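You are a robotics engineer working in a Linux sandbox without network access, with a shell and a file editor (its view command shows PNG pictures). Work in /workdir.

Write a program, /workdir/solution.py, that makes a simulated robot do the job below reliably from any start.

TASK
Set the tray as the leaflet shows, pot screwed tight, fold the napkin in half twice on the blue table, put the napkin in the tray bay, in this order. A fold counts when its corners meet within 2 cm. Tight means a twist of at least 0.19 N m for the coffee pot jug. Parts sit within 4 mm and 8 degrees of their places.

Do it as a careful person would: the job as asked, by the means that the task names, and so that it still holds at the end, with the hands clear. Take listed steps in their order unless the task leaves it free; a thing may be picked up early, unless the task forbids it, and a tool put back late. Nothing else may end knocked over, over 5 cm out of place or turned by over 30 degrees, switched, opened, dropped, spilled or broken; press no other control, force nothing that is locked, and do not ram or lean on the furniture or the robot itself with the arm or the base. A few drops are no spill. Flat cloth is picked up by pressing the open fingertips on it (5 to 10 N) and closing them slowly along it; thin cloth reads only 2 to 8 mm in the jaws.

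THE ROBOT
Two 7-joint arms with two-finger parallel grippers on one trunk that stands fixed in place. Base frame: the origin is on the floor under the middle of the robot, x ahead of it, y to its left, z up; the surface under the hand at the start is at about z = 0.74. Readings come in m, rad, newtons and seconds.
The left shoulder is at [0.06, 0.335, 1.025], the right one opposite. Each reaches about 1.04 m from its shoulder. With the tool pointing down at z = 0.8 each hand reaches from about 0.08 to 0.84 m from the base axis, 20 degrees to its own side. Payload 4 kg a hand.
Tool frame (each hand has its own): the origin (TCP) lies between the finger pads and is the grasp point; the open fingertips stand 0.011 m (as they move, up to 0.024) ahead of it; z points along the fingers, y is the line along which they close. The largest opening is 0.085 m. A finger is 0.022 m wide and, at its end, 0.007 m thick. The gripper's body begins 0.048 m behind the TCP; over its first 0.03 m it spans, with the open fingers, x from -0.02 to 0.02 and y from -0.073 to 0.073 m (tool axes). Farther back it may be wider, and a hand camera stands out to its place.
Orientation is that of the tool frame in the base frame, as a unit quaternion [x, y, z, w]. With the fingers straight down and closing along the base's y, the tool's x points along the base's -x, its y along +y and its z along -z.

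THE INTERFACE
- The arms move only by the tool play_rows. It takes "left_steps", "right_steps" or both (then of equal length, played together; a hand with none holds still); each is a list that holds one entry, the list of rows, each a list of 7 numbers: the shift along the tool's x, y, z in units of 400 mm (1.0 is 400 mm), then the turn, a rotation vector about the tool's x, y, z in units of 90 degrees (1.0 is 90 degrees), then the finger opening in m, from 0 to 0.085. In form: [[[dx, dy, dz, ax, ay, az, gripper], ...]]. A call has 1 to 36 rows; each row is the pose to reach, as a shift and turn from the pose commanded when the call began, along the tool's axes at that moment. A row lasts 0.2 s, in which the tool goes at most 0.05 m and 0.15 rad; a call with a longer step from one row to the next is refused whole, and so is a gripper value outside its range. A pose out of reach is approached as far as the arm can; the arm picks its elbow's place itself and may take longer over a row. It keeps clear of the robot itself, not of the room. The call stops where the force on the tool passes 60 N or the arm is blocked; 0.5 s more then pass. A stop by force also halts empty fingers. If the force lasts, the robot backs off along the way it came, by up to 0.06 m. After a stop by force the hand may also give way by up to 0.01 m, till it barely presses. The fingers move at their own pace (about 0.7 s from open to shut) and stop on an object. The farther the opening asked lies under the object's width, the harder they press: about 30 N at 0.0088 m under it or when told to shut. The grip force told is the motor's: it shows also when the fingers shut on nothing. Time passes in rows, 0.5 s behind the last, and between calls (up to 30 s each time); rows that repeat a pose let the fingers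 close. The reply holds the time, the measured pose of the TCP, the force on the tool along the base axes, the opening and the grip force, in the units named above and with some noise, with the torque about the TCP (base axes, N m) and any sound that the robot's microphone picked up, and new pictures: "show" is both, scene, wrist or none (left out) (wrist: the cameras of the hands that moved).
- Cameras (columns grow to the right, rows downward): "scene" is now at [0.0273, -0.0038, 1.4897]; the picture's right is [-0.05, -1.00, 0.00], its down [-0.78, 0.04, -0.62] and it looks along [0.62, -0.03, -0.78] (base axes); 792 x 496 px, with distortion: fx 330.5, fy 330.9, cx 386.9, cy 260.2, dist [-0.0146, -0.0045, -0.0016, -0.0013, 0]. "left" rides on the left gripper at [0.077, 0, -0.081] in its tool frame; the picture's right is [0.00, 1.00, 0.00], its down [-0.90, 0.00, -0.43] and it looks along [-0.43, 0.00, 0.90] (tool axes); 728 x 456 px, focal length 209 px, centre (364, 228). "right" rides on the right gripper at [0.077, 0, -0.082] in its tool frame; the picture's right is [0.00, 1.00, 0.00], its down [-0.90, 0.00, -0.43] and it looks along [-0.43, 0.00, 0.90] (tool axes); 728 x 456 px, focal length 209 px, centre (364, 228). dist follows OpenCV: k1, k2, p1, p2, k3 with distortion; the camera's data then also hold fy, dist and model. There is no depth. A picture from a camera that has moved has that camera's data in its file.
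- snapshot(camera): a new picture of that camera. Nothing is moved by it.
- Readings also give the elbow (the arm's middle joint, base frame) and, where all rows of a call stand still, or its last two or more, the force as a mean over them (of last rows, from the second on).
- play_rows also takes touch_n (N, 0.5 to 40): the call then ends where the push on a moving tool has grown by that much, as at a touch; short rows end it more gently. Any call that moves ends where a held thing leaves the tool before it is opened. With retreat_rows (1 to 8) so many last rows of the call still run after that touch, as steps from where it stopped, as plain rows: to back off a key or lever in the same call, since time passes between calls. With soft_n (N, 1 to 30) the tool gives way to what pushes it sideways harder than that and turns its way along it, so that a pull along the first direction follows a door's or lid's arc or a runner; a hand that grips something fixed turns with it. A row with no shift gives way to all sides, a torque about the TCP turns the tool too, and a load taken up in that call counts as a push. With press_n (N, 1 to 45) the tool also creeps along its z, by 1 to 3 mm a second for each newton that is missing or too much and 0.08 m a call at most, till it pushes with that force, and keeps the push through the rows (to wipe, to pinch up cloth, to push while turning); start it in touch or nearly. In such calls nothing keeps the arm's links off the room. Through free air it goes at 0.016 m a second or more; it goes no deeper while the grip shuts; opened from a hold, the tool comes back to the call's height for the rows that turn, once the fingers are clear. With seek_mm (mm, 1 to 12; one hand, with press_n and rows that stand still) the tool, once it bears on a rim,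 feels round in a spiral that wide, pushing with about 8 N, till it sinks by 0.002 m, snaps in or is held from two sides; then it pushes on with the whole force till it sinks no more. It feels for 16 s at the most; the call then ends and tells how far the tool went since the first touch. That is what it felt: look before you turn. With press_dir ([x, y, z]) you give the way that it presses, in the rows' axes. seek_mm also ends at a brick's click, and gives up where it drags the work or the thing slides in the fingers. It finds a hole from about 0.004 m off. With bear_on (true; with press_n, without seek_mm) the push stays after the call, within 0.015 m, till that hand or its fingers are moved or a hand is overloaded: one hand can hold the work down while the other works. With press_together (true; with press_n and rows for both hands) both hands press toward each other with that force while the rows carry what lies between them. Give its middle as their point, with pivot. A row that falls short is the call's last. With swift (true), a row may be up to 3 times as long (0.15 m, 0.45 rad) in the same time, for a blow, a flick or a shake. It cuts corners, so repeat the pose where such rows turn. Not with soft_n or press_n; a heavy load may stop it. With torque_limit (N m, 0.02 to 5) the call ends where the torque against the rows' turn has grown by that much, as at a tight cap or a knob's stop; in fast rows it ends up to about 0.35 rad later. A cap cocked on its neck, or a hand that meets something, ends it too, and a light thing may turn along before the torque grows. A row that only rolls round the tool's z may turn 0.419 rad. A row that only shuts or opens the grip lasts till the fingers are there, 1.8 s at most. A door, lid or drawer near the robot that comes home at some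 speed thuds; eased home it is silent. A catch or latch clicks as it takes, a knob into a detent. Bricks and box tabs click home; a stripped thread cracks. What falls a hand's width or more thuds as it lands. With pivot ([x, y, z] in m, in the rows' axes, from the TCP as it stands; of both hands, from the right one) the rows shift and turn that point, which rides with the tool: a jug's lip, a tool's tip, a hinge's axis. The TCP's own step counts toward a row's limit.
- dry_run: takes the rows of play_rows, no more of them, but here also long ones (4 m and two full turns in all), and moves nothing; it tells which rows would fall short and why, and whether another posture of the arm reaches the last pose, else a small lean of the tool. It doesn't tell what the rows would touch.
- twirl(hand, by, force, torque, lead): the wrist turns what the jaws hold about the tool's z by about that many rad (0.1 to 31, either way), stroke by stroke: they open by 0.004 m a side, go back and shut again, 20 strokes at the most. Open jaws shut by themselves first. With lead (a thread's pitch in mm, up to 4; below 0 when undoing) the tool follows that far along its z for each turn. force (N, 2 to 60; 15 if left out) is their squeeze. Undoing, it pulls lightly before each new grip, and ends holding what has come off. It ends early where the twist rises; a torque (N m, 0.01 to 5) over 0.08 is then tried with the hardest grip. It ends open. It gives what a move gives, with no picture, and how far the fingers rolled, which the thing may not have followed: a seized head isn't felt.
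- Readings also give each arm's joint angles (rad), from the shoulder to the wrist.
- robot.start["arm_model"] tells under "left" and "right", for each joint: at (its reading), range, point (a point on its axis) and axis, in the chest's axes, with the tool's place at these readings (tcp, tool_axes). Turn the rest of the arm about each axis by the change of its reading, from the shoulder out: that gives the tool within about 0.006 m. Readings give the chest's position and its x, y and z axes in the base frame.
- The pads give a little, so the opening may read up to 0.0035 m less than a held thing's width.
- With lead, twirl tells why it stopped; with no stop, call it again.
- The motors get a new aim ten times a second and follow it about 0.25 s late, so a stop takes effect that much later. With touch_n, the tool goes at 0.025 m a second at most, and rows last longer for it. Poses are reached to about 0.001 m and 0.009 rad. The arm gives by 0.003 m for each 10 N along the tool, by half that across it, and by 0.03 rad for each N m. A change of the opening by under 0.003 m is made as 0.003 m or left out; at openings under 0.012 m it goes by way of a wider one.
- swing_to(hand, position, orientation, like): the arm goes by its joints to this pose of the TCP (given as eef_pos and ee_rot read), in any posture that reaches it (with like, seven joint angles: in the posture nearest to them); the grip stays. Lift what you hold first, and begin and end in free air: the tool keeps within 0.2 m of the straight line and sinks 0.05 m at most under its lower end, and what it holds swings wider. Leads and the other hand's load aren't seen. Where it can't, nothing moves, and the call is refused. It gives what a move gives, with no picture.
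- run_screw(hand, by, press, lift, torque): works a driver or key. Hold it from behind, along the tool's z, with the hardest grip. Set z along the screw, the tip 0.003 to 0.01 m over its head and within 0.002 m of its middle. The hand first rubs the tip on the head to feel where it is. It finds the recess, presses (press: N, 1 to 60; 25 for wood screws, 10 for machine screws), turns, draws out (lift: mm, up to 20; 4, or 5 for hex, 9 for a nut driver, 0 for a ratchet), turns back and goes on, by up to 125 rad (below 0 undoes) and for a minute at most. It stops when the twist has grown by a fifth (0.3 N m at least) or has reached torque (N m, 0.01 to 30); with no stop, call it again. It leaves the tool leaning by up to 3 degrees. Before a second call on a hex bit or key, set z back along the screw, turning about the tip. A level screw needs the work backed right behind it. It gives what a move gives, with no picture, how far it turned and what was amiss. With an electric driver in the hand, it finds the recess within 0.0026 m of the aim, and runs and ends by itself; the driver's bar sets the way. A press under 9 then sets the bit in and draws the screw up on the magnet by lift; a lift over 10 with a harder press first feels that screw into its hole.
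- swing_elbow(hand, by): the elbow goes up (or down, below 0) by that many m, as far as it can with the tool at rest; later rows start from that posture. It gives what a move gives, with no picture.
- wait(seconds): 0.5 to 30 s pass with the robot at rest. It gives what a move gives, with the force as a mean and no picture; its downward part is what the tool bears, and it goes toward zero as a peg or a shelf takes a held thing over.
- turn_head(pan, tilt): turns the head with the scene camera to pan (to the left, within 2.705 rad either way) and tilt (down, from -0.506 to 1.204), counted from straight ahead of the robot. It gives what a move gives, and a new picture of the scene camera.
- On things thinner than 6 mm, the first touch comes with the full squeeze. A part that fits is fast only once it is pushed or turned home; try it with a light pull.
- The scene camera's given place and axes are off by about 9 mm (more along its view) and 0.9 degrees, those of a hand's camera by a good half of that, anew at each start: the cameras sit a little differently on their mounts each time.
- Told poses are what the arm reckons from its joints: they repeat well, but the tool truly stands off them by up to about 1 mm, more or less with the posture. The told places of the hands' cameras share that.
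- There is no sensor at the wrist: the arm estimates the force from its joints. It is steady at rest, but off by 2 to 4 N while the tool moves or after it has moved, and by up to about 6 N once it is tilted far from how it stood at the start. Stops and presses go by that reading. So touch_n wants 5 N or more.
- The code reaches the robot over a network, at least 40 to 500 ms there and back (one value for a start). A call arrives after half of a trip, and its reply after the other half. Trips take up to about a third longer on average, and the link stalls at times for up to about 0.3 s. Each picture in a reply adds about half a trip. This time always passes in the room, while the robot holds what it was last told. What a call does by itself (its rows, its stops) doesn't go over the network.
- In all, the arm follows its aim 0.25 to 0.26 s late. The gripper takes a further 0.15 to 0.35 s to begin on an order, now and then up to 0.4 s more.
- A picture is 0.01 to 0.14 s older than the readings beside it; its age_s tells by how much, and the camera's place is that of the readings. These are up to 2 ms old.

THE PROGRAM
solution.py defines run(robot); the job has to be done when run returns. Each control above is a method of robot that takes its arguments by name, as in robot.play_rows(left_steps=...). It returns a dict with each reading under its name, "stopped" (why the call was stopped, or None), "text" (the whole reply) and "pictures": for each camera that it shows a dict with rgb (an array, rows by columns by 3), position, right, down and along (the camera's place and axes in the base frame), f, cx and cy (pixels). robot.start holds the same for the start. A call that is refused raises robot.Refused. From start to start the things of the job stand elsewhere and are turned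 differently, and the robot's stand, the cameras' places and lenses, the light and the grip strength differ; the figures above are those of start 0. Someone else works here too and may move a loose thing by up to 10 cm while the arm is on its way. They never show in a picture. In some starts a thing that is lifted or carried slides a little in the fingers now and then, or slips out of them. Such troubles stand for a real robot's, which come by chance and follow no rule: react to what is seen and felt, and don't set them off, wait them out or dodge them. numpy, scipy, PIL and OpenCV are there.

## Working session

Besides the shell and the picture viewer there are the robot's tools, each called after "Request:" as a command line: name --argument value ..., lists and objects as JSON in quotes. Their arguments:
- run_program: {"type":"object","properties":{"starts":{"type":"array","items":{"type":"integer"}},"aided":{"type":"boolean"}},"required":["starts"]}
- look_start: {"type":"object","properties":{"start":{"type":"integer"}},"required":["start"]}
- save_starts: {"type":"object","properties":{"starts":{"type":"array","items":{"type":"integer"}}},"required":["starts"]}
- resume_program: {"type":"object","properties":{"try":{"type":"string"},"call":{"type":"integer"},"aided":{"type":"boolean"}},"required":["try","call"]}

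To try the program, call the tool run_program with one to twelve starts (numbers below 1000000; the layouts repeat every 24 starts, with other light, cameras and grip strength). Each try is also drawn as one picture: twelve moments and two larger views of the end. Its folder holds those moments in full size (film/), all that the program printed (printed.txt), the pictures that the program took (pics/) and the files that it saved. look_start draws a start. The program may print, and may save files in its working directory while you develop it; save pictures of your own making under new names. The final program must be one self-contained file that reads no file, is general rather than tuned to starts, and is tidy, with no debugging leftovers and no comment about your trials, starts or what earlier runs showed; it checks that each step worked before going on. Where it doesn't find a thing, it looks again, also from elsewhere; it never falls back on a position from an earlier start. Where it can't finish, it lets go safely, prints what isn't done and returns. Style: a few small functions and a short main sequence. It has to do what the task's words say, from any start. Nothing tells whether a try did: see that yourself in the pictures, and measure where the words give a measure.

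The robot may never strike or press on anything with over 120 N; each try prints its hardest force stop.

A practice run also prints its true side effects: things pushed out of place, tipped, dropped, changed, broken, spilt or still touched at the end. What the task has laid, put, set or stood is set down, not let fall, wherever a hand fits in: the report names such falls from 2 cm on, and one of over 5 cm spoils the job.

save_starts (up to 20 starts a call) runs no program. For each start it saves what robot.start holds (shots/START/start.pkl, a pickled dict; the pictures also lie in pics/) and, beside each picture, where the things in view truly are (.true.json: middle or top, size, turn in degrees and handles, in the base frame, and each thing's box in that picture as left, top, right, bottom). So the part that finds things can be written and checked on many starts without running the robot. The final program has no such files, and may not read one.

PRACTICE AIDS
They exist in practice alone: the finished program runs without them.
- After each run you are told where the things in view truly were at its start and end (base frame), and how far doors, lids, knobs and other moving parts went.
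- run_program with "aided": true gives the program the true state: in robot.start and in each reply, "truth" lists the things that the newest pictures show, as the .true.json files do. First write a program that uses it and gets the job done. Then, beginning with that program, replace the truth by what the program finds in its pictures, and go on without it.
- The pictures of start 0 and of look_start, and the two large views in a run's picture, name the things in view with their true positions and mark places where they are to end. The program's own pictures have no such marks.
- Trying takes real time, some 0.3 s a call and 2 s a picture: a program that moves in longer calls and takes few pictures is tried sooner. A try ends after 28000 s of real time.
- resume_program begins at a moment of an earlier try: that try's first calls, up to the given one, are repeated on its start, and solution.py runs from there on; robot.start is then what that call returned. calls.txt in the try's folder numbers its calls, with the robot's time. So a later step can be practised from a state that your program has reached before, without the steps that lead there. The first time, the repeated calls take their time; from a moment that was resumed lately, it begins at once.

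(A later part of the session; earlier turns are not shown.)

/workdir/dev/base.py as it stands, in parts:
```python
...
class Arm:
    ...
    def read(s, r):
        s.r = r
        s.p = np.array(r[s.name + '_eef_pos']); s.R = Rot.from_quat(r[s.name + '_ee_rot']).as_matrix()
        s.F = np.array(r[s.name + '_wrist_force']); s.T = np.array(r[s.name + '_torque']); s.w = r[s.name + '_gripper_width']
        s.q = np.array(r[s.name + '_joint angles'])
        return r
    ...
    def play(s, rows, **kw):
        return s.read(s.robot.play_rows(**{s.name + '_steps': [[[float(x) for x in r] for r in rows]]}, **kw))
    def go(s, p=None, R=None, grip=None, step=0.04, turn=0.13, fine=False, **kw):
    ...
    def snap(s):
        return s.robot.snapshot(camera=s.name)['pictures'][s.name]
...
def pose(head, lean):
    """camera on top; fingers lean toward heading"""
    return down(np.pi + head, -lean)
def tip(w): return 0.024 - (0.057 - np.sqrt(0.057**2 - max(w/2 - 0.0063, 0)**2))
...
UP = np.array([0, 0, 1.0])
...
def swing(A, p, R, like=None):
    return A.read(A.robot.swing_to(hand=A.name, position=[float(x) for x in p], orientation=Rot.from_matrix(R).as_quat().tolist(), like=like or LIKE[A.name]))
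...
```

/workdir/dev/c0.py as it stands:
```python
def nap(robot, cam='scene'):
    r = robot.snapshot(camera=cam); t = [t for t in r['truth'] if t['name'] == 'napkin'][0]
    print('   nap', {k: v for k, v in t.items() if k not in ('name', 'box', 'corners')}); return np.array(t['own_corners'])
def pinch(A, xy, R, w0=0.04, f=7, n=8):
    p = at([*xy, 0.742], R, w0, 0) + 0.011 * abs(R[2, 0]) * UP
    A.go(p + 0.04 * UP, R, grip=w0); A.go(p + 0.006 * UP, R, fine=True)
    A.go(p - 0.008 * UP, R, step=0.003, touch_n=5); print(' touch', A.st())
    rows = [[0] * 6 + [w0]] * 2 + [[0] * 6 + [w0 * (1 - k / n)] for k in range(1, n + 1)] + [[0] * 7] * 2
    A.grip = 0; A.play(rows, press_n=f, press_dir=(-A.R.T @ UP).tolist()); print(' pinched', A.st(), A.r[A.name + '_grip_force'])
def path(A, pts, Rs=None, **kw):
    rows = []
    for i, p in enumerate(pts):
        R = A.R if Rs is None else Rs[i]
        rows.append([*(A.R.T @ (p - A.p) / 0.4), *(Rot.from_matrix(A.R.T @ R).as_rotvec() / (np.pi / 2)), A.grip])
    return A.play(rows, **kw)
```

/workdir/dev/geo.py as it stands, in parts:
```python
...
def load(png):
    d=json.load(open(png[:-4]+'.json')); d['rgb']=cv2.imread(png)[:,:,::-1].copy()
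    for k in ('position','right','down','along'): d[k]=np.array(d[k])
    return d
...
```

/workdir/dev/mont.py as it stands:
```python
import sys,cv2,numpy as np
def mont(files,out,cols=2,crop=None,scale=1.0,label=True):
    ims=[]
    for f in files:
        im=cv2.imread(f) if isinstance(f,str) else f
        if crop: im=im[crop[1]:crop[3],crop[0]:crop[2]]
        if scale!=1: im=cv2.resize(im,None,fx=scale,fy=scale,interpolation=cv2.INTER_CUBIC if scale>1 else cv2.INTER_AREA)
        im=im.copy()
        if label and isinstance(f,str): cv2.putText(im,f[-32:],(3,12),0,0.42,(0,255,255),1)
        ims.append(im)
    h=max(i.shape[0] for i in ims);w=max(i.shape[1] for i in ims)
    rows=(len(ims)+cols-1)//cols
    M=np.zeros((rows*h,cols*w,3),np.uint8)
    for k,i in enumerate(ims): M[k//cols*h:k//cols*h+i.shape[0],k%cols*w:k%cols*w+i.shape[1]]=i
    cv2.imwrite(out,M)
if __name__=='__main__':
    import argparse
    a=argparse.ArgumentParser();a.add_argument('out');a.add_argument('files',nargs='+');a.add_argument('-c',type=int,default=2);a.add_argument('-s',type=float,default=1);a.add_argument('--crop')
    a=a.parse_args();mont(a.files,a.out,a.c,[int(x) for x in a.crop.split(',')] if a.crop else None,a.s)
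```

Request:
run_program --starts '[12]' --aided true

```text
start 12: the program ran to its end; ended at 50 s after 29 calls; force stops 0; side effects: none; picture: runs/014_start12/film.png
truly, at the start (base frame, m): coffee pot boiler middle [0.815, 0.069, 0.772], turned -1.0 degrees; coffee funnel middle [0.52, -0.163, 0.779], turned -87.0 degrees; filter gasket middle [0.524, -0.233, 0.762], turned -87.0 degrees; coffee pot lid middle [0.707, 0.031, 0.757], turned -93.0 degrees; demitasse middle [0.519, -0.374, 0.762], turned -121.0 degrees; demitasse middle [0.6, -0.577, 0.762], turned -132.0 degrees; blue sugar bowl middle [0.533, 0.074, 0.758], turned -75.0 degrees; sugar bowl lid middle [0.618, 0.026, 0.755], turned 121.0 degrees; coffee pot jug middle [0.522, -0.048, 0.775], turned 94.0 degrees; napkin middle [0.651, 0.292, 0.74], its own corners [[0.488, 0.443, 0.741], [0.501, 0.141, 0.741], [0.804, 0.147, 0.741], [0.792, 0.449, 0.742]], 100% lying open; blue table top [0.815, 0.0, 0.74], turned -90.0 degrees; tray bay top [0.72, -0.332, 0.745], turned -90.0 degrees; funnel rest middle [0.522, -0.198, 0.759], turned -87.0 degrees; coffee tray middle [0.72, -0.25, 0.75], turned -90.0 degrees
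truly, at the end (base frame, m): coffee pot boiler middle [0.815, 0.069, 0.772], turned -1.0 degrees; coffee funnel middle [0.52, -0.163, 0.779], turned -87.0 degrees; filter gasket middle [0.524, -0.233, 0.762], turned -87.0 degrees; coffee pot lid middle [0.707, 0.031, 0.757], turned -93.0 degrees; demitasse middle [0.519, -0.374, 0.762], turned -121.0 degrees; demitasse middle [0.6, -0.577, 0.762], turned -132.0 degrees; blue sugar bowl middle [0.533, 0.074, 0.758], turned -75.0 degrees; sugar bowl lid middle [0.618, 0.026, 0.755], turned 121.0 degrees; coffee pot jug middle [0.522, -0.048, 0.775], turned 94.0 degrees; napkin middle [0.657, 0.223, 0.746], its own corners [[0.592, 0.234, 0.742], [0.499, 0.175, 0.741], [0.801, 0.164, 0.741], [0.679, 0.278, 0.756]], 44% lying open; blue table top [0.815, 0.0, 0.74], turned -90.0 degrees; funnel rest middle [0.522, -0.198, 0.759], turned -87.0 degrees; coffee tray middle [0.72, -0.25, 0.75], turned -90.0 degrees
   nap {'centre': [0.651, 0.292, 0.74], 'top_z': 0.742, 'own_corners': [[0.488, 0.443, 0.741], [0.501, 0.141, 0.741], [0.804, 0.147, 0.741], [0.792, 0.449, 0.742]], 'lies_open': 1.0}
 touch left p=[0.6416 0.4344 0.7631] F=[ 1.4  2.1 -0.3] T=[-0.2   0.14  0.07] w=0.0400 q=[-0.55  1.12 -0.81  1.25  0.82  1.1  -0.33] stop=stopped in row 5 (left hand): the force on the tool changed by as much as was asked; the commanded pose now lies on the row's line, as far along as the tool got
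 pinched left p=[0.6427 0.4337 0.7648] F=[ 1.7 -0.2  7.2] T=[ 0.05 -0.07 -0.05] w=0.0015 q=[-0.55  1.11 -0.8   1.26  0.82  1.09 -0.34] stop=None 44.9
   nap {'centre': [0.652, 0.31, 0.741], 'top_z': 0.755, 'own_corners': [[0.511, 0.47, 0.744], [0.496, 0.167, 0.741], [0.8, 0.163, 0.741], [0.786, 0.465, 0.742]], 'lies_open': 0.99}
left p=[0.6424 0.417  0.8171] F=[-0.9  2.1 -2.4] T=[-0.27 -0.29  0.01] w=0.0015 q=[-0.52  1.04 -0.83  1.24  0.75  1.18 -0.33] stop=None
   nap {'centre': [0.652, 0.307, 0.748], 'top_z': 0.807, 'own_corners': [[0.518, 0.464, 0.775], [0.496, 0.168, 0.741], [0.8, 0.163, 0.741], [0.765, 0.461, 0.742]], 'lies_open': 0.92}
left p=[0.6474 0.3051 0.8824] F=[ 0.   1.2 -1. ] T=[-0.17 -0.16  0.03] w=0.0015 q=[-0.34  0.96 -0.87  1.17  0.7   1.31 -0.48] stop=None
   nap {'centre': [0.656, 0.276, 0.769], 'top_z': 0.873, 'own_corners': [[0.638, 0.383, 0.813], [0.497, 0.176, 0.741], [0.8, 0.164, 0.741], [0.669, 0.324, 0.742]], 'lies_open': 0.61}
left p=[0.6525 0.1914 0.8445] F=[ 0.1  1.9 -0.9] T=[-0.21 -0.05  0.1 ] w=0.0015 q=[-0.11  1.03 -0.82  1.12  0.72  1.27 -0.65] stop=None
   nap {'centre': [0.655, 0.23, 0.757], 'top_z': 0.835, 'own_corners': [[0.61, 0.248, 0.753], [0.498, 0.177, 0.741], [0.8, 0.164, 0.741], [0.678, 0.292, 0.759]], 'lies_open': 0.43}
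left p=[0.6546 0.1559 0.7726] F=[-1.   0.5 -0.4] T=[-0.15 -0.3   0.07] w=0.0015 q=[-0.04  1.14 -0.78  1.12  0.77  1.16 -0.73] stop=None
   nap {'centre': [0.657, 0.222, 0.746], 'top_z': 0.774, 'own_corners': [[0.594, 0.23, 0.743], [0.499, 0.176, 0.741], [0.801, 0.164, 0.741], [0.679, 0.277, 0.757]], 'lies_open': 0.44}
   nap {'centre': [0.657, 0.223, 0.746], 'top_z': 0.772, 'own_corners': [[0.592, 0.234, 0.742], [0.499, 0.175, 0.741], [0.801, 0.164, 0.741], [0.679, 0.278, 0.756]], 'lies_open': 0.44}
   nap {'centre': [0.657, 0.223, 0.746], 'top_z': 0.772, 'own_corners': [[0.592, 0.234, 0.742], [0.499, 0.175, 0.741], [0.801, 0.164, 0.741], [0.679, 0.278, 0.756]], 'lies_open': 0.44}
```

```bash
cd /workdir; ls runs/014_start12/pics/*.png; python3 dev/mont.py v/a.png runs/014_start12/pics/*right.png -c 3 --crop 100,0,628,300 -s 1.2;  python3 dev/mont.py v/b.png runs/014_start12/pics/*left.png -c 3 -s 0.85
```

```text
runs/014_start12/pics/000_left.png
runs/014_start12/pics/000_right.png
runs/014_start12/pics/000_scene.png
runs/014_start12/pics/006_scene.png
runs/014_start12/pics/007_scene.png
runs/014_start12/pics/014_left.png
runs/014_start12/pics/015_right.png
runs/014_start12/pics/018_left.png
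runs/014_start12/pics/019_right.png
runs/014_start12/pics/022_left.png
runs/014_start12/pics/023_right.png
runs/014_start12/pics/025_left.png
runs/014_start12/pics/026_right.png
runs/014_start12/pics/029_left.png
runs/014_start12/pics/030_right.png
runs/014_start12/pics/033_left.png
runs/014_start12/pics/034_right.png
runs/014_start12/pics/035_scene.png
```

View /workdir/v/a.png

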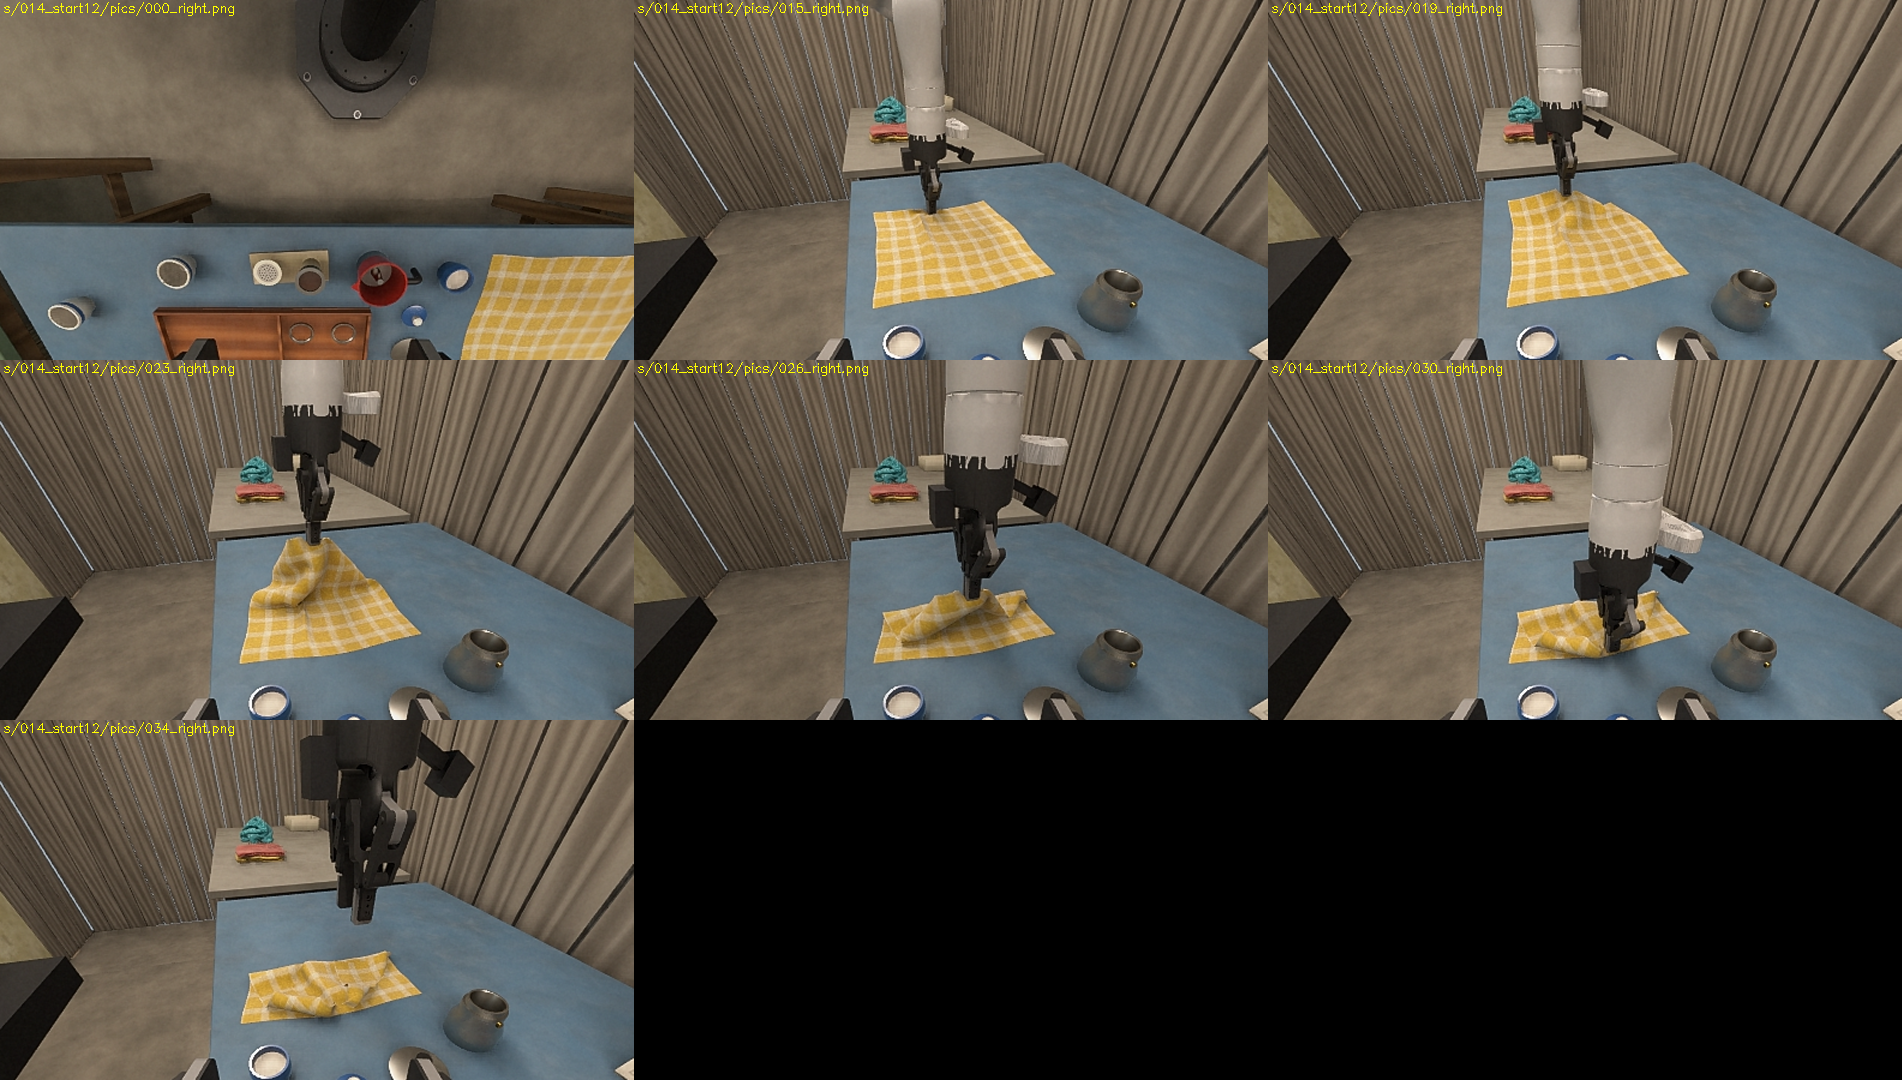

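View /workdir/v/b.png

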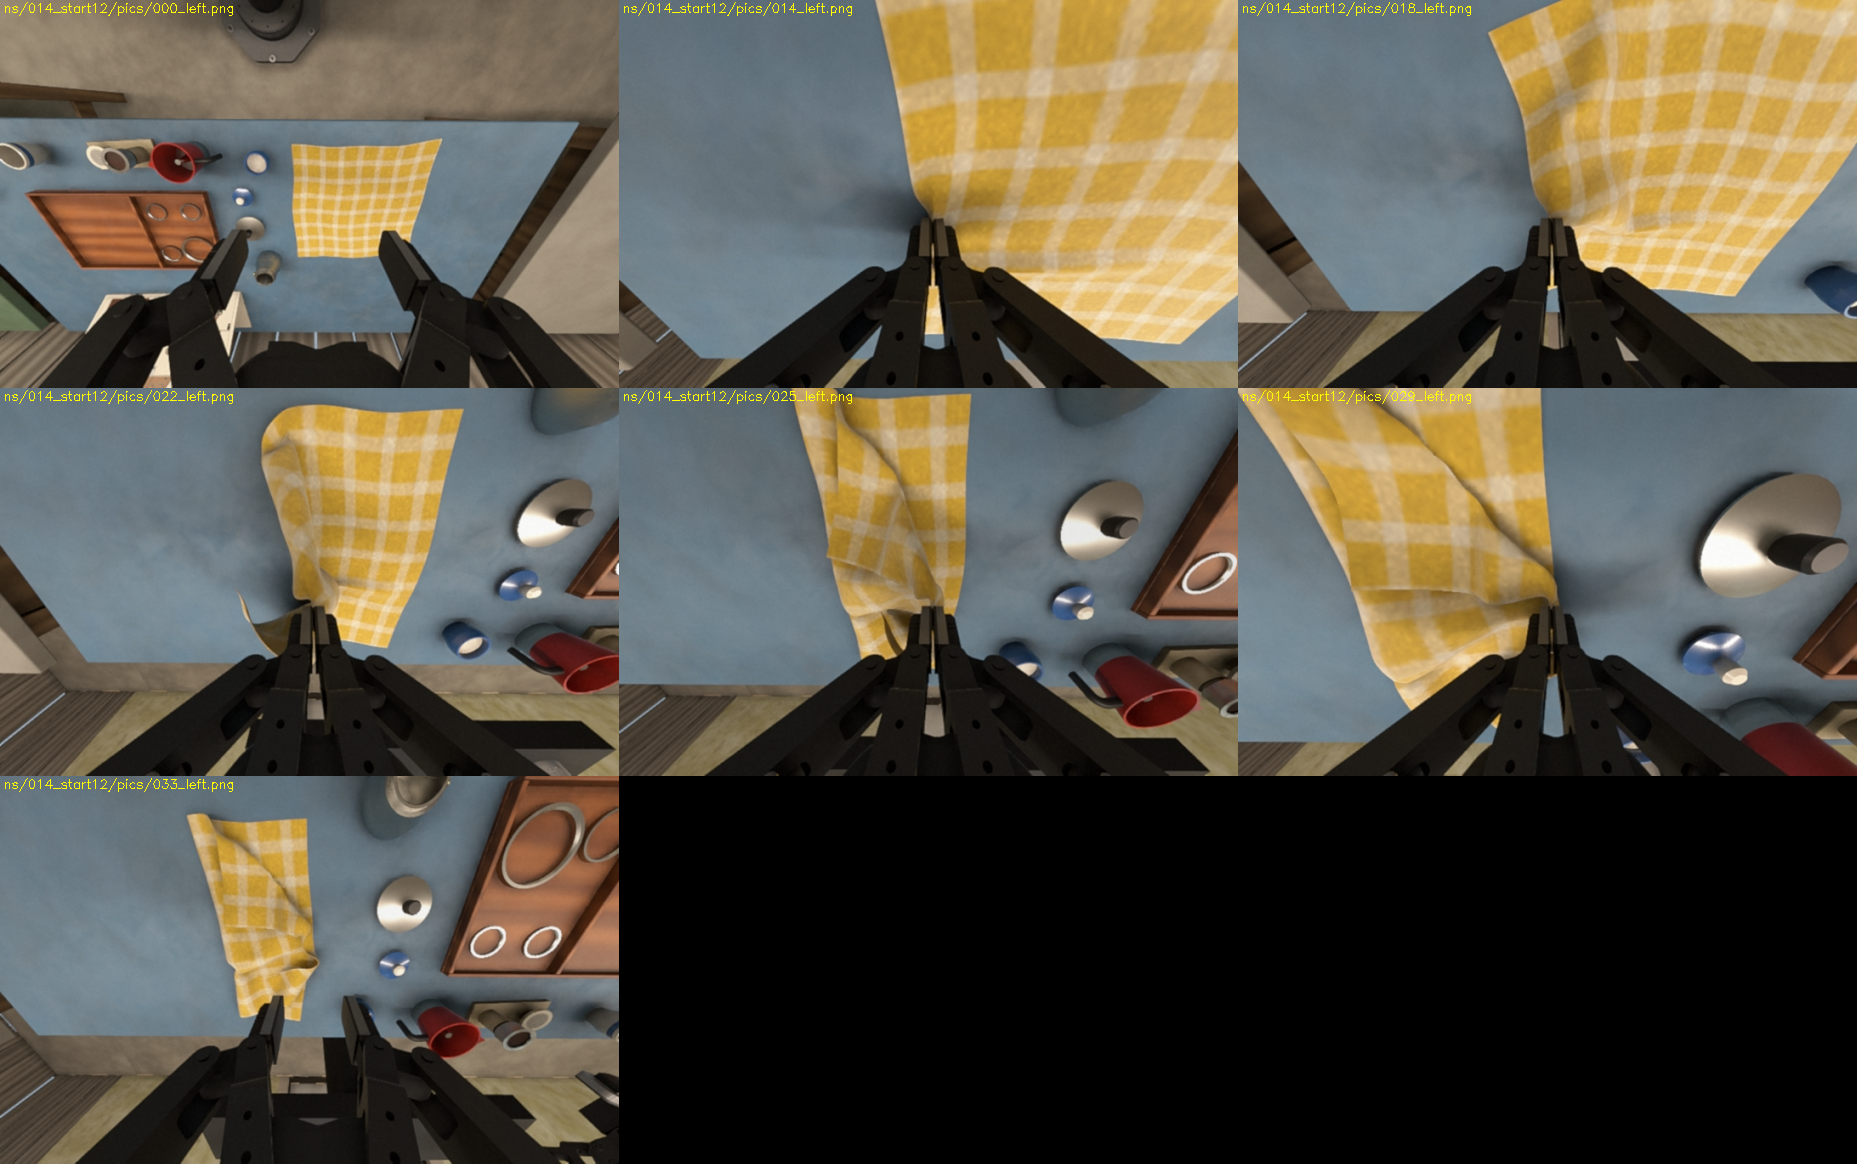

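```bash
cd /workdir
cat > dev/tab2.py <<'EOF'
import pickle,json,glob,numpy as np
for s in range(24):
    T={}
    for f in glob.glob(f'shots/{s}/pics/*.true.json'):
        for t in json.load(open(f))['things']: T[t['name']+(str(t['centre'][:2]) if t['name']=='demitasse' else '')]=t
    C=np.array(T['napkin']['corners'])[:,:2]; C=C[np.argsort(C[:,1])]
    r=C[:2][np.argsort(C[:2,0])]
    o={k:np.array(t['centre'][:2]) for k,t in T.items() if 'centre' in t and k not in('napkin','coffee tray')}
    cl=[min(np.linalg.norm(v-c) for v in o.values()) for c in r]
    e=r[1]-r[0]
    tb=T['blue table']['top']; 
    print(s,'nap',T['napkin']['centre'][:2],'ang',round(np.degrees(np.arctan2(e[1],e[0]))),'clear',np.round(cl,2),'reachR',np.round(np.linalg.norm(r-[.06,-.335],axis=1),2),'front',round(tb[0]-.35,3),'left',round(tb[1]+.69,2),'tray',T['coffee tray']['centre'][:2],'rest',T['funnel rest']['centre'][:2])
EOF
python3 dev/tab2.py
```

```text
0 nap [0.713, 0.273] ang -6 clear [0.05 0.09] reachR [0.68 0.9 ] front 0.465 left 0.69 tray [0.72, -0.25] rest [0.53, -0.19]
1 nap [0.599, 0.327] ang 11 clear [0.11 0.14] reachR [0.64 0.9 ] front 0.415 left 0.69 tray [0.67, -0.25] rest [0.474, -0.195]
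2 nap [0.539, 0.376] ang -8 clear [0.15 0.09] reachR [0.66 0.81] front 0.365 left 0.74 tray [0.62, -0.2] rest [0.41, -0.159]
3 nap [0.678, 0.186] ang -17 clear [0.17 0.11] reachR [0.6  0.79] front 0.465 left 0.54 tray [0.72, -0.4] rest [0.516, -0.423]
4 nap [0.547, 0.244] ang -2 clear [0.07 0.1 ] reachR [0.55 0.76] front 0.365 left 0.64 tray [0.62, -0.3] rest [0.452, -0.316]Traceback (most recent call last):
  File "/workdir/dev/tab2.py", line 11, in <module>
    tb=T['blue table']['top'];
       ~^^^^^^^^^^^^^^
KeyError: 'blue table'
```

```bash
cd /workdir; sed -i "s/tb=T\['blue table'\]\['top'\]; /tb=T.get('blue table',{'top':[0,0]})['top']/" dev/tab2.py; python3 dev/tab2.py
```

```text
0 nap [0.713, 0.273] ang -6 clear [0.05 0.09] reachR [0.68 0.9 ] front 0.465 left 0.69 tray [0.72, -0.25] rest [0.53, -0.19]
1 nap [0.599, 0.327] ang 11 clear [0.11 0.14] reachR [0.64 0.9 ] front 0.415 left 0.69 tray [0.67, -0.25] rest [0.474, -0.195]
2 nap [0.539, 0.376] ang -8 clear [0.15 0.09] reachR [0.66 0.81] front 0.365 left 0.74 tray [0.62, -0.2] rest [0.41, -0.159]
3 nap [0.678, 0.186] ang -17 clear [0.17 0.11] reachR [0.6  0.79] front 0.465 left 0.54 tray [0.72, -0.4] rest [0.516, -0.423]
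4 nap [0.547, 0.244] ang -2 clear [0.07 0.1 ] reachR [0.55 0.76] front 0.365 left 0.64 tray [0.62, -0.3] rest [0.452, -0.316]
5 nap [0.571, 0.205] ang 17 clear [0.09 0.18] reachR [0.54 0.83] front -0.35 left 0.69 tray [0.62, -0.35] rest [0.427, -0.279]
6 nap [0.624, 0.297] ang -10 clear [0.13 0.08] reachR [0.64 0.82] front 0.415 left 0.64 tray [0.67, -0.3] rest [0.468, -0.232]
7 nap [0.647, 0.371] ang 12 clear [0.05 0.16] reachR [0.71 0.97] front 0.415 left 0.74 tray [0.67, -0.2] rest [0.486, -0.151]
8 nap [0.634, 0.382] ang 9 clear [0.06 0.14] reachR [0.71 0.95] front 0.415 left 0.74 tray [0.67, -0.2] rest [0.482, -0.162]
9 nap [0.669, 0.37] ang 14 clear [0.06 0.18] reachR [0.72 0.99] front 0.415 left 0.74 tray [0.67, -0.2] rest [0.476, -0.144]
10 nap [0.696, 0.169] ang -2 clear [0.08 0.14] reachR [0.6  0.85] front 0.415 left 0.59 tray [0.67, -0.35] rest [0.485, -0.303]
11 nap [0.677, 0.253] ang 0 clear [0.06 0.13] reachR [0.64 0.88] front 0.415 left 0.64 tray [0.67, -0.3] rest [0.501, -0.24]
12 nap [0.651, 0.292] ang 1 clear [0.07 0.08] reachR [0.65 0.89] front 0.465 left 0.69 tray [0.72, -0.25] rest [0.522, -0.198]
13 nap [0.732, 0.372] ang 16 clear [0.07 0.17] reachR [0.77 1.05] front 0.465 left 0.74 tray [0.72, -0.2] rest [0.539, -0.136]
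14 nap [0.573, 0.311] ang -1 clear [0.17 0.09] reachR [0.61 0.83] front 0.415 left 0.69 tray [0.67, -0.25] rest [0.478, -0.188]
15 nap [0.66, 0.341] ang 23 clear [0.05 0.24] reachR [0.7 1. ] front 0.415 left 0.69 tray [0.67, -0.25] rest [0.501, -0.216]
16 nap [0.556, 0.343] ang -2 clear [0.13 0.09] reachR [0.63 0.83] front 0.365 left 0.74 tray [0.62, -0.2] rest [0.455, -0.132]
17 nap [0.649, 0.276] ang -15 clear [0.16 0.13] reachR [0.65 0.82] front 0.415 left 0.64 tray [0.67, -0.3] rest [0.471, -0.253]
18 nap [0.686, 0.198] ang 1 clear [0.07 0.14] reachR [0.61 0.87] front 0.465 left 0.59 tray [0.72, -0.35] rest [0.524, -0.284]
19 nap [0.606, 0.219] ang 0 clear [0.11 0.15] reachR [0.56 0.8 ] front 0.415 left 0.59 tray [0.67, -0.35] rest [0.491, -0.35]
20 nap [0.672, 0.279] ang 4 clear [0.03 0.13] reachR [0.65 0.91] front 0.415 left 0.69 tray [0.67, -0.25] rest [0.491, -0.192]
21 nap [0.604, 0.334] ang -15 clear [0.18 0.14] reachR [0.67 0.81] front 0.415 left 0.69 tray [0.67, -0.25] rest [0.491, -0.212]
22 nap [0.609, 0.391] ang -19 clear [0.2  0.13] reachR [0.73 0.84] front 0.415 left 0.74 tray [0.67, -0.2] rest [0.483, -0.153]
23 nap [0.635, 0.305] ang 5 clear [0.07 0.13] reachR [0.65 0.89] front 0.415 left 0.69 tray [0.67, -0.25] rest [0.498, -0.191]
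```

```bash
cd /workdir; python3 - <<'EOF'
import pickle
d=pickle.load(open('shots/0/start.pkl','rb'))
print(d.keys())
import pprint; pprint.pprint(d['arm_model'],width=200)
EOF
grep -h "q=" runs/013_start0/printed.txt | cut -c1-200 | head -20
```

```text
dict_keys(['stopped', 'text', 'time', 'left_eef_pos', 'left_ee_rot', 'left_wrist_force', 'left_torque', 'left_gripper_width', 'left_grip_force', 'left_joint angles', 'left_elbow', 'right_eef_pos', 'right_ee_rot', 'right_wrist_force', 'right_torque', 'right_gripper_width', 'right_grip_force', 'right_joint angles', 'right_elbow', 'chest position', 'chest axes', 'head pan, tilt', 'pictures', 'arm_model'])
{'left': {'at': [-0.03456, 0.49812, -0.61366, 1.32366, 0.28292, 1.40534, 2.57401],
          'axis': [[0.0, 0.0, -1.0], [-0.0346, 0.9994, 0.0], [0.4775, 0.0165, 0.8785], [0.4773, 0.8346, -0.2752], [0.8321, -0.5299, -0.1639], [0.5372, 0.8435, 0.0002], [0.0008, -0.0002, -1.0]],
          'point': [[0.06, 0.33, -0.1284], [0.0598, 0.3354, 0.0], [0.1601, 0.3452, 0.1848], [0.2575, 0.3434, 0.3714], [0.4279, 0.2276, 0.339], [0.5159, 0.1713, 0.3216], [0.516, 0.1711, 0.1541]],
          'range': [[-3.05433, 3.05433], [-2.19911, 2.19911], [-3.05433, 3.05433], [0.03491, 2.53073], [-3.05433, 3.05433], [-2.04204, 2.04204], [-3.05433, 3.05433]],
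          'slides': [False, False, False, False, False, False, False],
          'tcp': [0.5161, 0.1711, 0.0121],
          'tool_axes': [[-1.0, -0.0005, -0.0008], [-0.0005, 1.0, -0.0002], [0.0008, -0.0002, -1.0]]},
 'right': {'at': [-0.56147, 0.68783, -1.09816, 1.40551, 0.60929, 1.4104, 2.60647],
           'axis': [[0.0, 0.0, 1.0], [0.5324, 0.8465, 0.0], [-0.5374, 0.338, -0.7726], [-0.3399, 0.7516, 0.5653], [-0.8496, -0.5031, 0.1581], [-0.5095, 0.8605, 0.0001], [-0.0014, -0.001, 1.0]],
           'point': [[0.06, -0.33, -0.1284],
                     [0.0571, -0.3346, 0.0],
                     [0.1668, -0.4111, 0.1625],
                     [0.2777, -0.4774, 0.3287],
                     [0.4526, -0.3677, 0.2993],
                     [0.5425, -0.3143, 0.2826],
                     [0.5427, -0.314, 0.1151]],
           'range': [[-3.05433, 3.05433], [-2.19911, 2.19911], [-3.05433, 3.05433], [0.03491, 2.53073], [-3.05433, 3.05433], [-2.04204, 2.04204], [-3.05433, 3.05433]],
           'slides': [False, False, False, False, False, False, False],
           'tcp': [0.5429, -0.3138, -0.0269],
           'tool_axes': [[-1.0, 0.0005, -0.0014], [0.0005, 1.0, 0.001], [0.0014, 0.001, -1.0]]}}
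right p=[ 0.5506 -0.1212  0.9293] F=[ 0.9 -1.8  1.9] T=[-0.32  0.21  0.37] w=0.0851 q=[-0.79  2.18 -1.9   1.56  0.6   0.97  1.38] stop=None
left p=[ 5.497e-01 -3.000e-04  9.901e-01] F=[-0.7  0.2 -0.6] T=[-0.15 -0.01  0.21] w=0.0851 q=[ 0.19  0.96 -1.18  0.96  0.87  1.65  0.52] stop=None
left p=[ 5.497e-01 -3.000e-04  9.900e-01] F=[-0.7  0.2 -0.7] T=[-0.14  0.    0.2 ] w=0.0851 q=[ 0.19  0.96 -1.18  0.96  0.87  1.65  0.52] stop=None [[0.001, -1.0, 0.003], [-1.0, -0.001, 0.0], [0.0, -0
left p=[5.496e-01 5.000e-04 9.907e-01] F=[ 0.  -0.1  0.1] T=[-0.15  0.03  0.09] w=0.0733 q=[ 0.19  0.96 -1.18  0.96  0.87  1.65  0.52] stop=None [[0.001, -1.0, 0.003], [-1.0, -0.001, 0.0], [0.0, -0.00
left p=[5.496e-01 5.000e-04 9.906e-01] F=[ 0.  -0.2  0.1] T=[-0.14  0.01  0.09] w=0.0465 q=[ 0.19  0.96 -1.18  0.96  0.87  1.65  0.52] stop=None [[0.001, -1.0, 0.003], [-1.0, -0.001, 0.0], [0.0, -0.00
left p=[5.496e-01 5.000e-04 9.906e-01] F=[-0.1 -0.1  0.1] T=[-0.14  0.01  0.09] w=0.0165 q=[ 0.19  0.96 -1.18  0.96  0.87  1.65  0.52] stop=None [[0.001, -1.0, 0.003], [-1.0, -0.001, 0.0], [0.0, -0.00
left p=[5.496e-01 5.000e-04 9.906e-01] F=[-0.1 -0.2  0.2] T=[-0.15  0.01  0.09] w=0.0000 q=[ 0.19  0.96 -1.18  0.96  0.87  1.65  0.52] stop=None [[0.001, -1.0, 0.003], [-1.0, -0.001, 0.0], [0.0, -0.00
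left p=[0.5506 0.0599 0.9894] F=[-0.6 -1.4 -0.4] T=[ 0.19 -0.18  0.22] w=0.0000 q=[ 0.1   0.8  -0.9   1.11  0.59  1.48 -0.88] stop=None
left p=[0.5512 0.0601 0.8797] F=[-1.  -0.3 -0.7] T=[ 0.02 -0.14  0.19] w=0.0000 q=[ 0.09  0.9  -0.86  1.3   0.68  1.24 -0.97] stop=None
left p=[ 5.510e-01 -2.000e-04  9.901e-01] F=[-2.3  0.  -0.5] T=[-0.08 -0.45  0.48] w=0.0000 q=[ 0.26  0.86 -0.87  0.95  0.62  1.55 -0.93] stop=None
left p=[0.5504 0.1295 0.8798] F=[-1.7 -0.2  0.1] T=[-0.09 -0.1   0.26] w=0.0000 q=[-0.18  1.01 -1.21  1.43  0.95  1.35  0.49] stop=None
left p=[0.6199 0.5402 0.7504] F=[-1.6  0.4  1.1] T=[-0.08 -0.42  0.21] w=0.0851 q=[-0.7   1.14 -0.76  1.23  0.79  1.08 -0.43] stop=None
left p=[0.6201 0.5403 0.7612] F=[-1.5  0.4  0.4] T=[-0.12 -0.19  0.44] w=0.0459 q=[-0.7   1.12 -0.76  1.23  0.77  1.09 -0.42] stop=None
left p=[0.6197 0.5393 0.7633] F=[-1.3  0.1  0.4] T=[ 0.21 -0.21  0.26] w=0.0000 q=[-0.7   1.11 -0.75  1.23  0.76  1.08 -0.42] stop=None
```

```bash
cd /workdir; cat >> dev/c0.py <<'EOF'
def mk(A, pts, Rs=None, grips=None):
    return [[*map(float, A.R.T @ (p - A.p) / 0.4), *map(float, Rot.from_matrix(A.R.T @ (A.R if Rs is None else Rs[i])).as_rotvec() / (np.pi / 2)), float(A.grip if grips is None else grips[i])] for i, p in enumerate(pts)]
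def both(arms, rows, **kw):
    r = arms[0].robot.play_rows(**{A.name + '_steps': [x] for A, x in zip(arms, rows)}, **kw)
    for A in arms: A.read(r)
    if r['stopped']: print('STOP', r['stopped'])
    return r
def tippos(A): return A.p + A.R[:, 2] * tip(A.w)
def carry2(arms, offs, rots=None, **kw):
    """fingertips follow the offsets; tools turn by rots (rotvec in base) about the tips"""
    rows = []
    for A in arms:
        t = tippos(A); Rs = [A.R if rots is None else Rot.from_rotvec(rv).as_matrix() @ A.R for rv in (rots if rots is not None else offs)]
        rows.append(mk(A, [t + o - R[:, 2] * tip(A.w) for o, R in zip(offs, Rs)], Rs))
    return both(arms, rows, **kw)
def line(a, b, n): return [np.array(a, float) + (np.array(b, float) - a) * k / n for k in range(1, n + 1)]
def gaps(C): return np.round([np.linalg.norm(C[i] - C[(i + 1) % 4]) * 1e3 for i in range(4)] + [np.linalg.norm(C[0] - C[2]) * 1e3, np.linalg.norm(C[1] - C[3]) * 1e3])
EOF
cat > dev/c2.py <<'EOF'
def run(robot):
    L, A = Arm(robot, 'left'), Arm(robot, 'right')
    C = np.array([t for t in robot.start['truth'] if t['name'] == 'napkin'][0]['own_corners'])
    key = {606: 0, 556: 1, 573: 2}[int(round([t for t in robot.start['truth'] if t['name'] == 'napkin'][0]['centre'][0] * 1000))]
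    w0 = (0.04, 0.03, 0.06)[key]
    C = C[np.argsort(C[:, 1])]; a, b = C[2:].mean(0), C[:2].mean(0); e = a - b; e[2] = 0; e /= np.linalg.norm(e); n = np.array([e[1], -e[0], 0])
    h = np.arctan2(e[1], e[0])
    swing(A, [b[0], b[1] - 0.1, 0.98], pose(h, 0.2), like=[-0.3, 0.8, -1, 1.5, 0.8, 1, 0.8]); swing(L, [a[0], a[1] + 0.05, 0.95], pose(h - np.pi, 0), like=[-0.3, 0.8, -1, 1.5, 0.8, 1, 0.8])
    robot.turn_head(pan=0.4, tilt=0.9)
    pinch(L, (a - 0.014 * e)[:2], pose(h - np.pi, 0), w0); nap(robot, 'left')
    pinch(A, (b + 0.014 * e)[:2], pose(h, 0.25 * (key > 0)), w0); nap(robot, 'right'); L.snap()
    arms = [L, A]
    carry2(arms, line([0, 0, 0], 0.17 * UP + 0.03 * n, 12)); nap(robot); L.snap()
    carry2(arms, line([0, 0, 0], -0.035 * UP - 0.02 * n, 6)); nap(robot); L.snap()
    carry2(arms, line([0, 0, 0], -0.07 * UP - 0.08 * n, 10)); nap(robot); L.snap()
    carry2(arms, line([0, 0, 0], -0.06 * UP - 0.065 * n, 10)); nap(robot); L.snap()
    for X in arms: X.grip = 0.03
    both(arms, [mk(X, [X.p]) for X in arms]); carry2(arms, line([0, 0, 0], 0.12 * UP, 5)); C = nap(robot); print('gaps', gaps(C)); L.snap()
    L.go([0.5, 0.5, 0.95], pose(-1.2, 0.6))
    # second fold, one hand in the middle
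    r = robot.snapshot(camera='left'); c = np.array([t for t in r['truth'] if t['name'] == 'napkin'][0]['centre'])
    c = c + e * ((C.mean(0) - c) @ e)
    A.go(np.r_[c[:2], 0.88], pose(h - np.pi / 2, 0)); pinch(A, c[:2], pose(h - np.pi / 2, 0), w0); nap(robot, 'left')
    carry2([A], line([0, 0, 0], 0.17 * UP + 0.06 * e, 12)); nap(robot, 'left'); A.snap()
    carry2([A], line([0, 0, 0], -0.035 * UP - 0.02 * e, 6)); nap(robot, 'left')
    carry2([A], line([0, 0, 0], -0.07 * UP - 0.08 * e, 10)); nap(robot, 'left')
    carry2([A], line([0, 0, 0], -0.055 * UP - 0.065 * e, 10)); nap(robot, 'left')
    A.play(A.rows(grip=0.03)); A.go(A.p + 0.12 * UP); C = nap(robot, 'left'); A.snap(); print('gaps', gaps(C))
EOF
cat dev/base.py dev/c0.py dev/c2.py > solution.py
```

```text
(no output)
```

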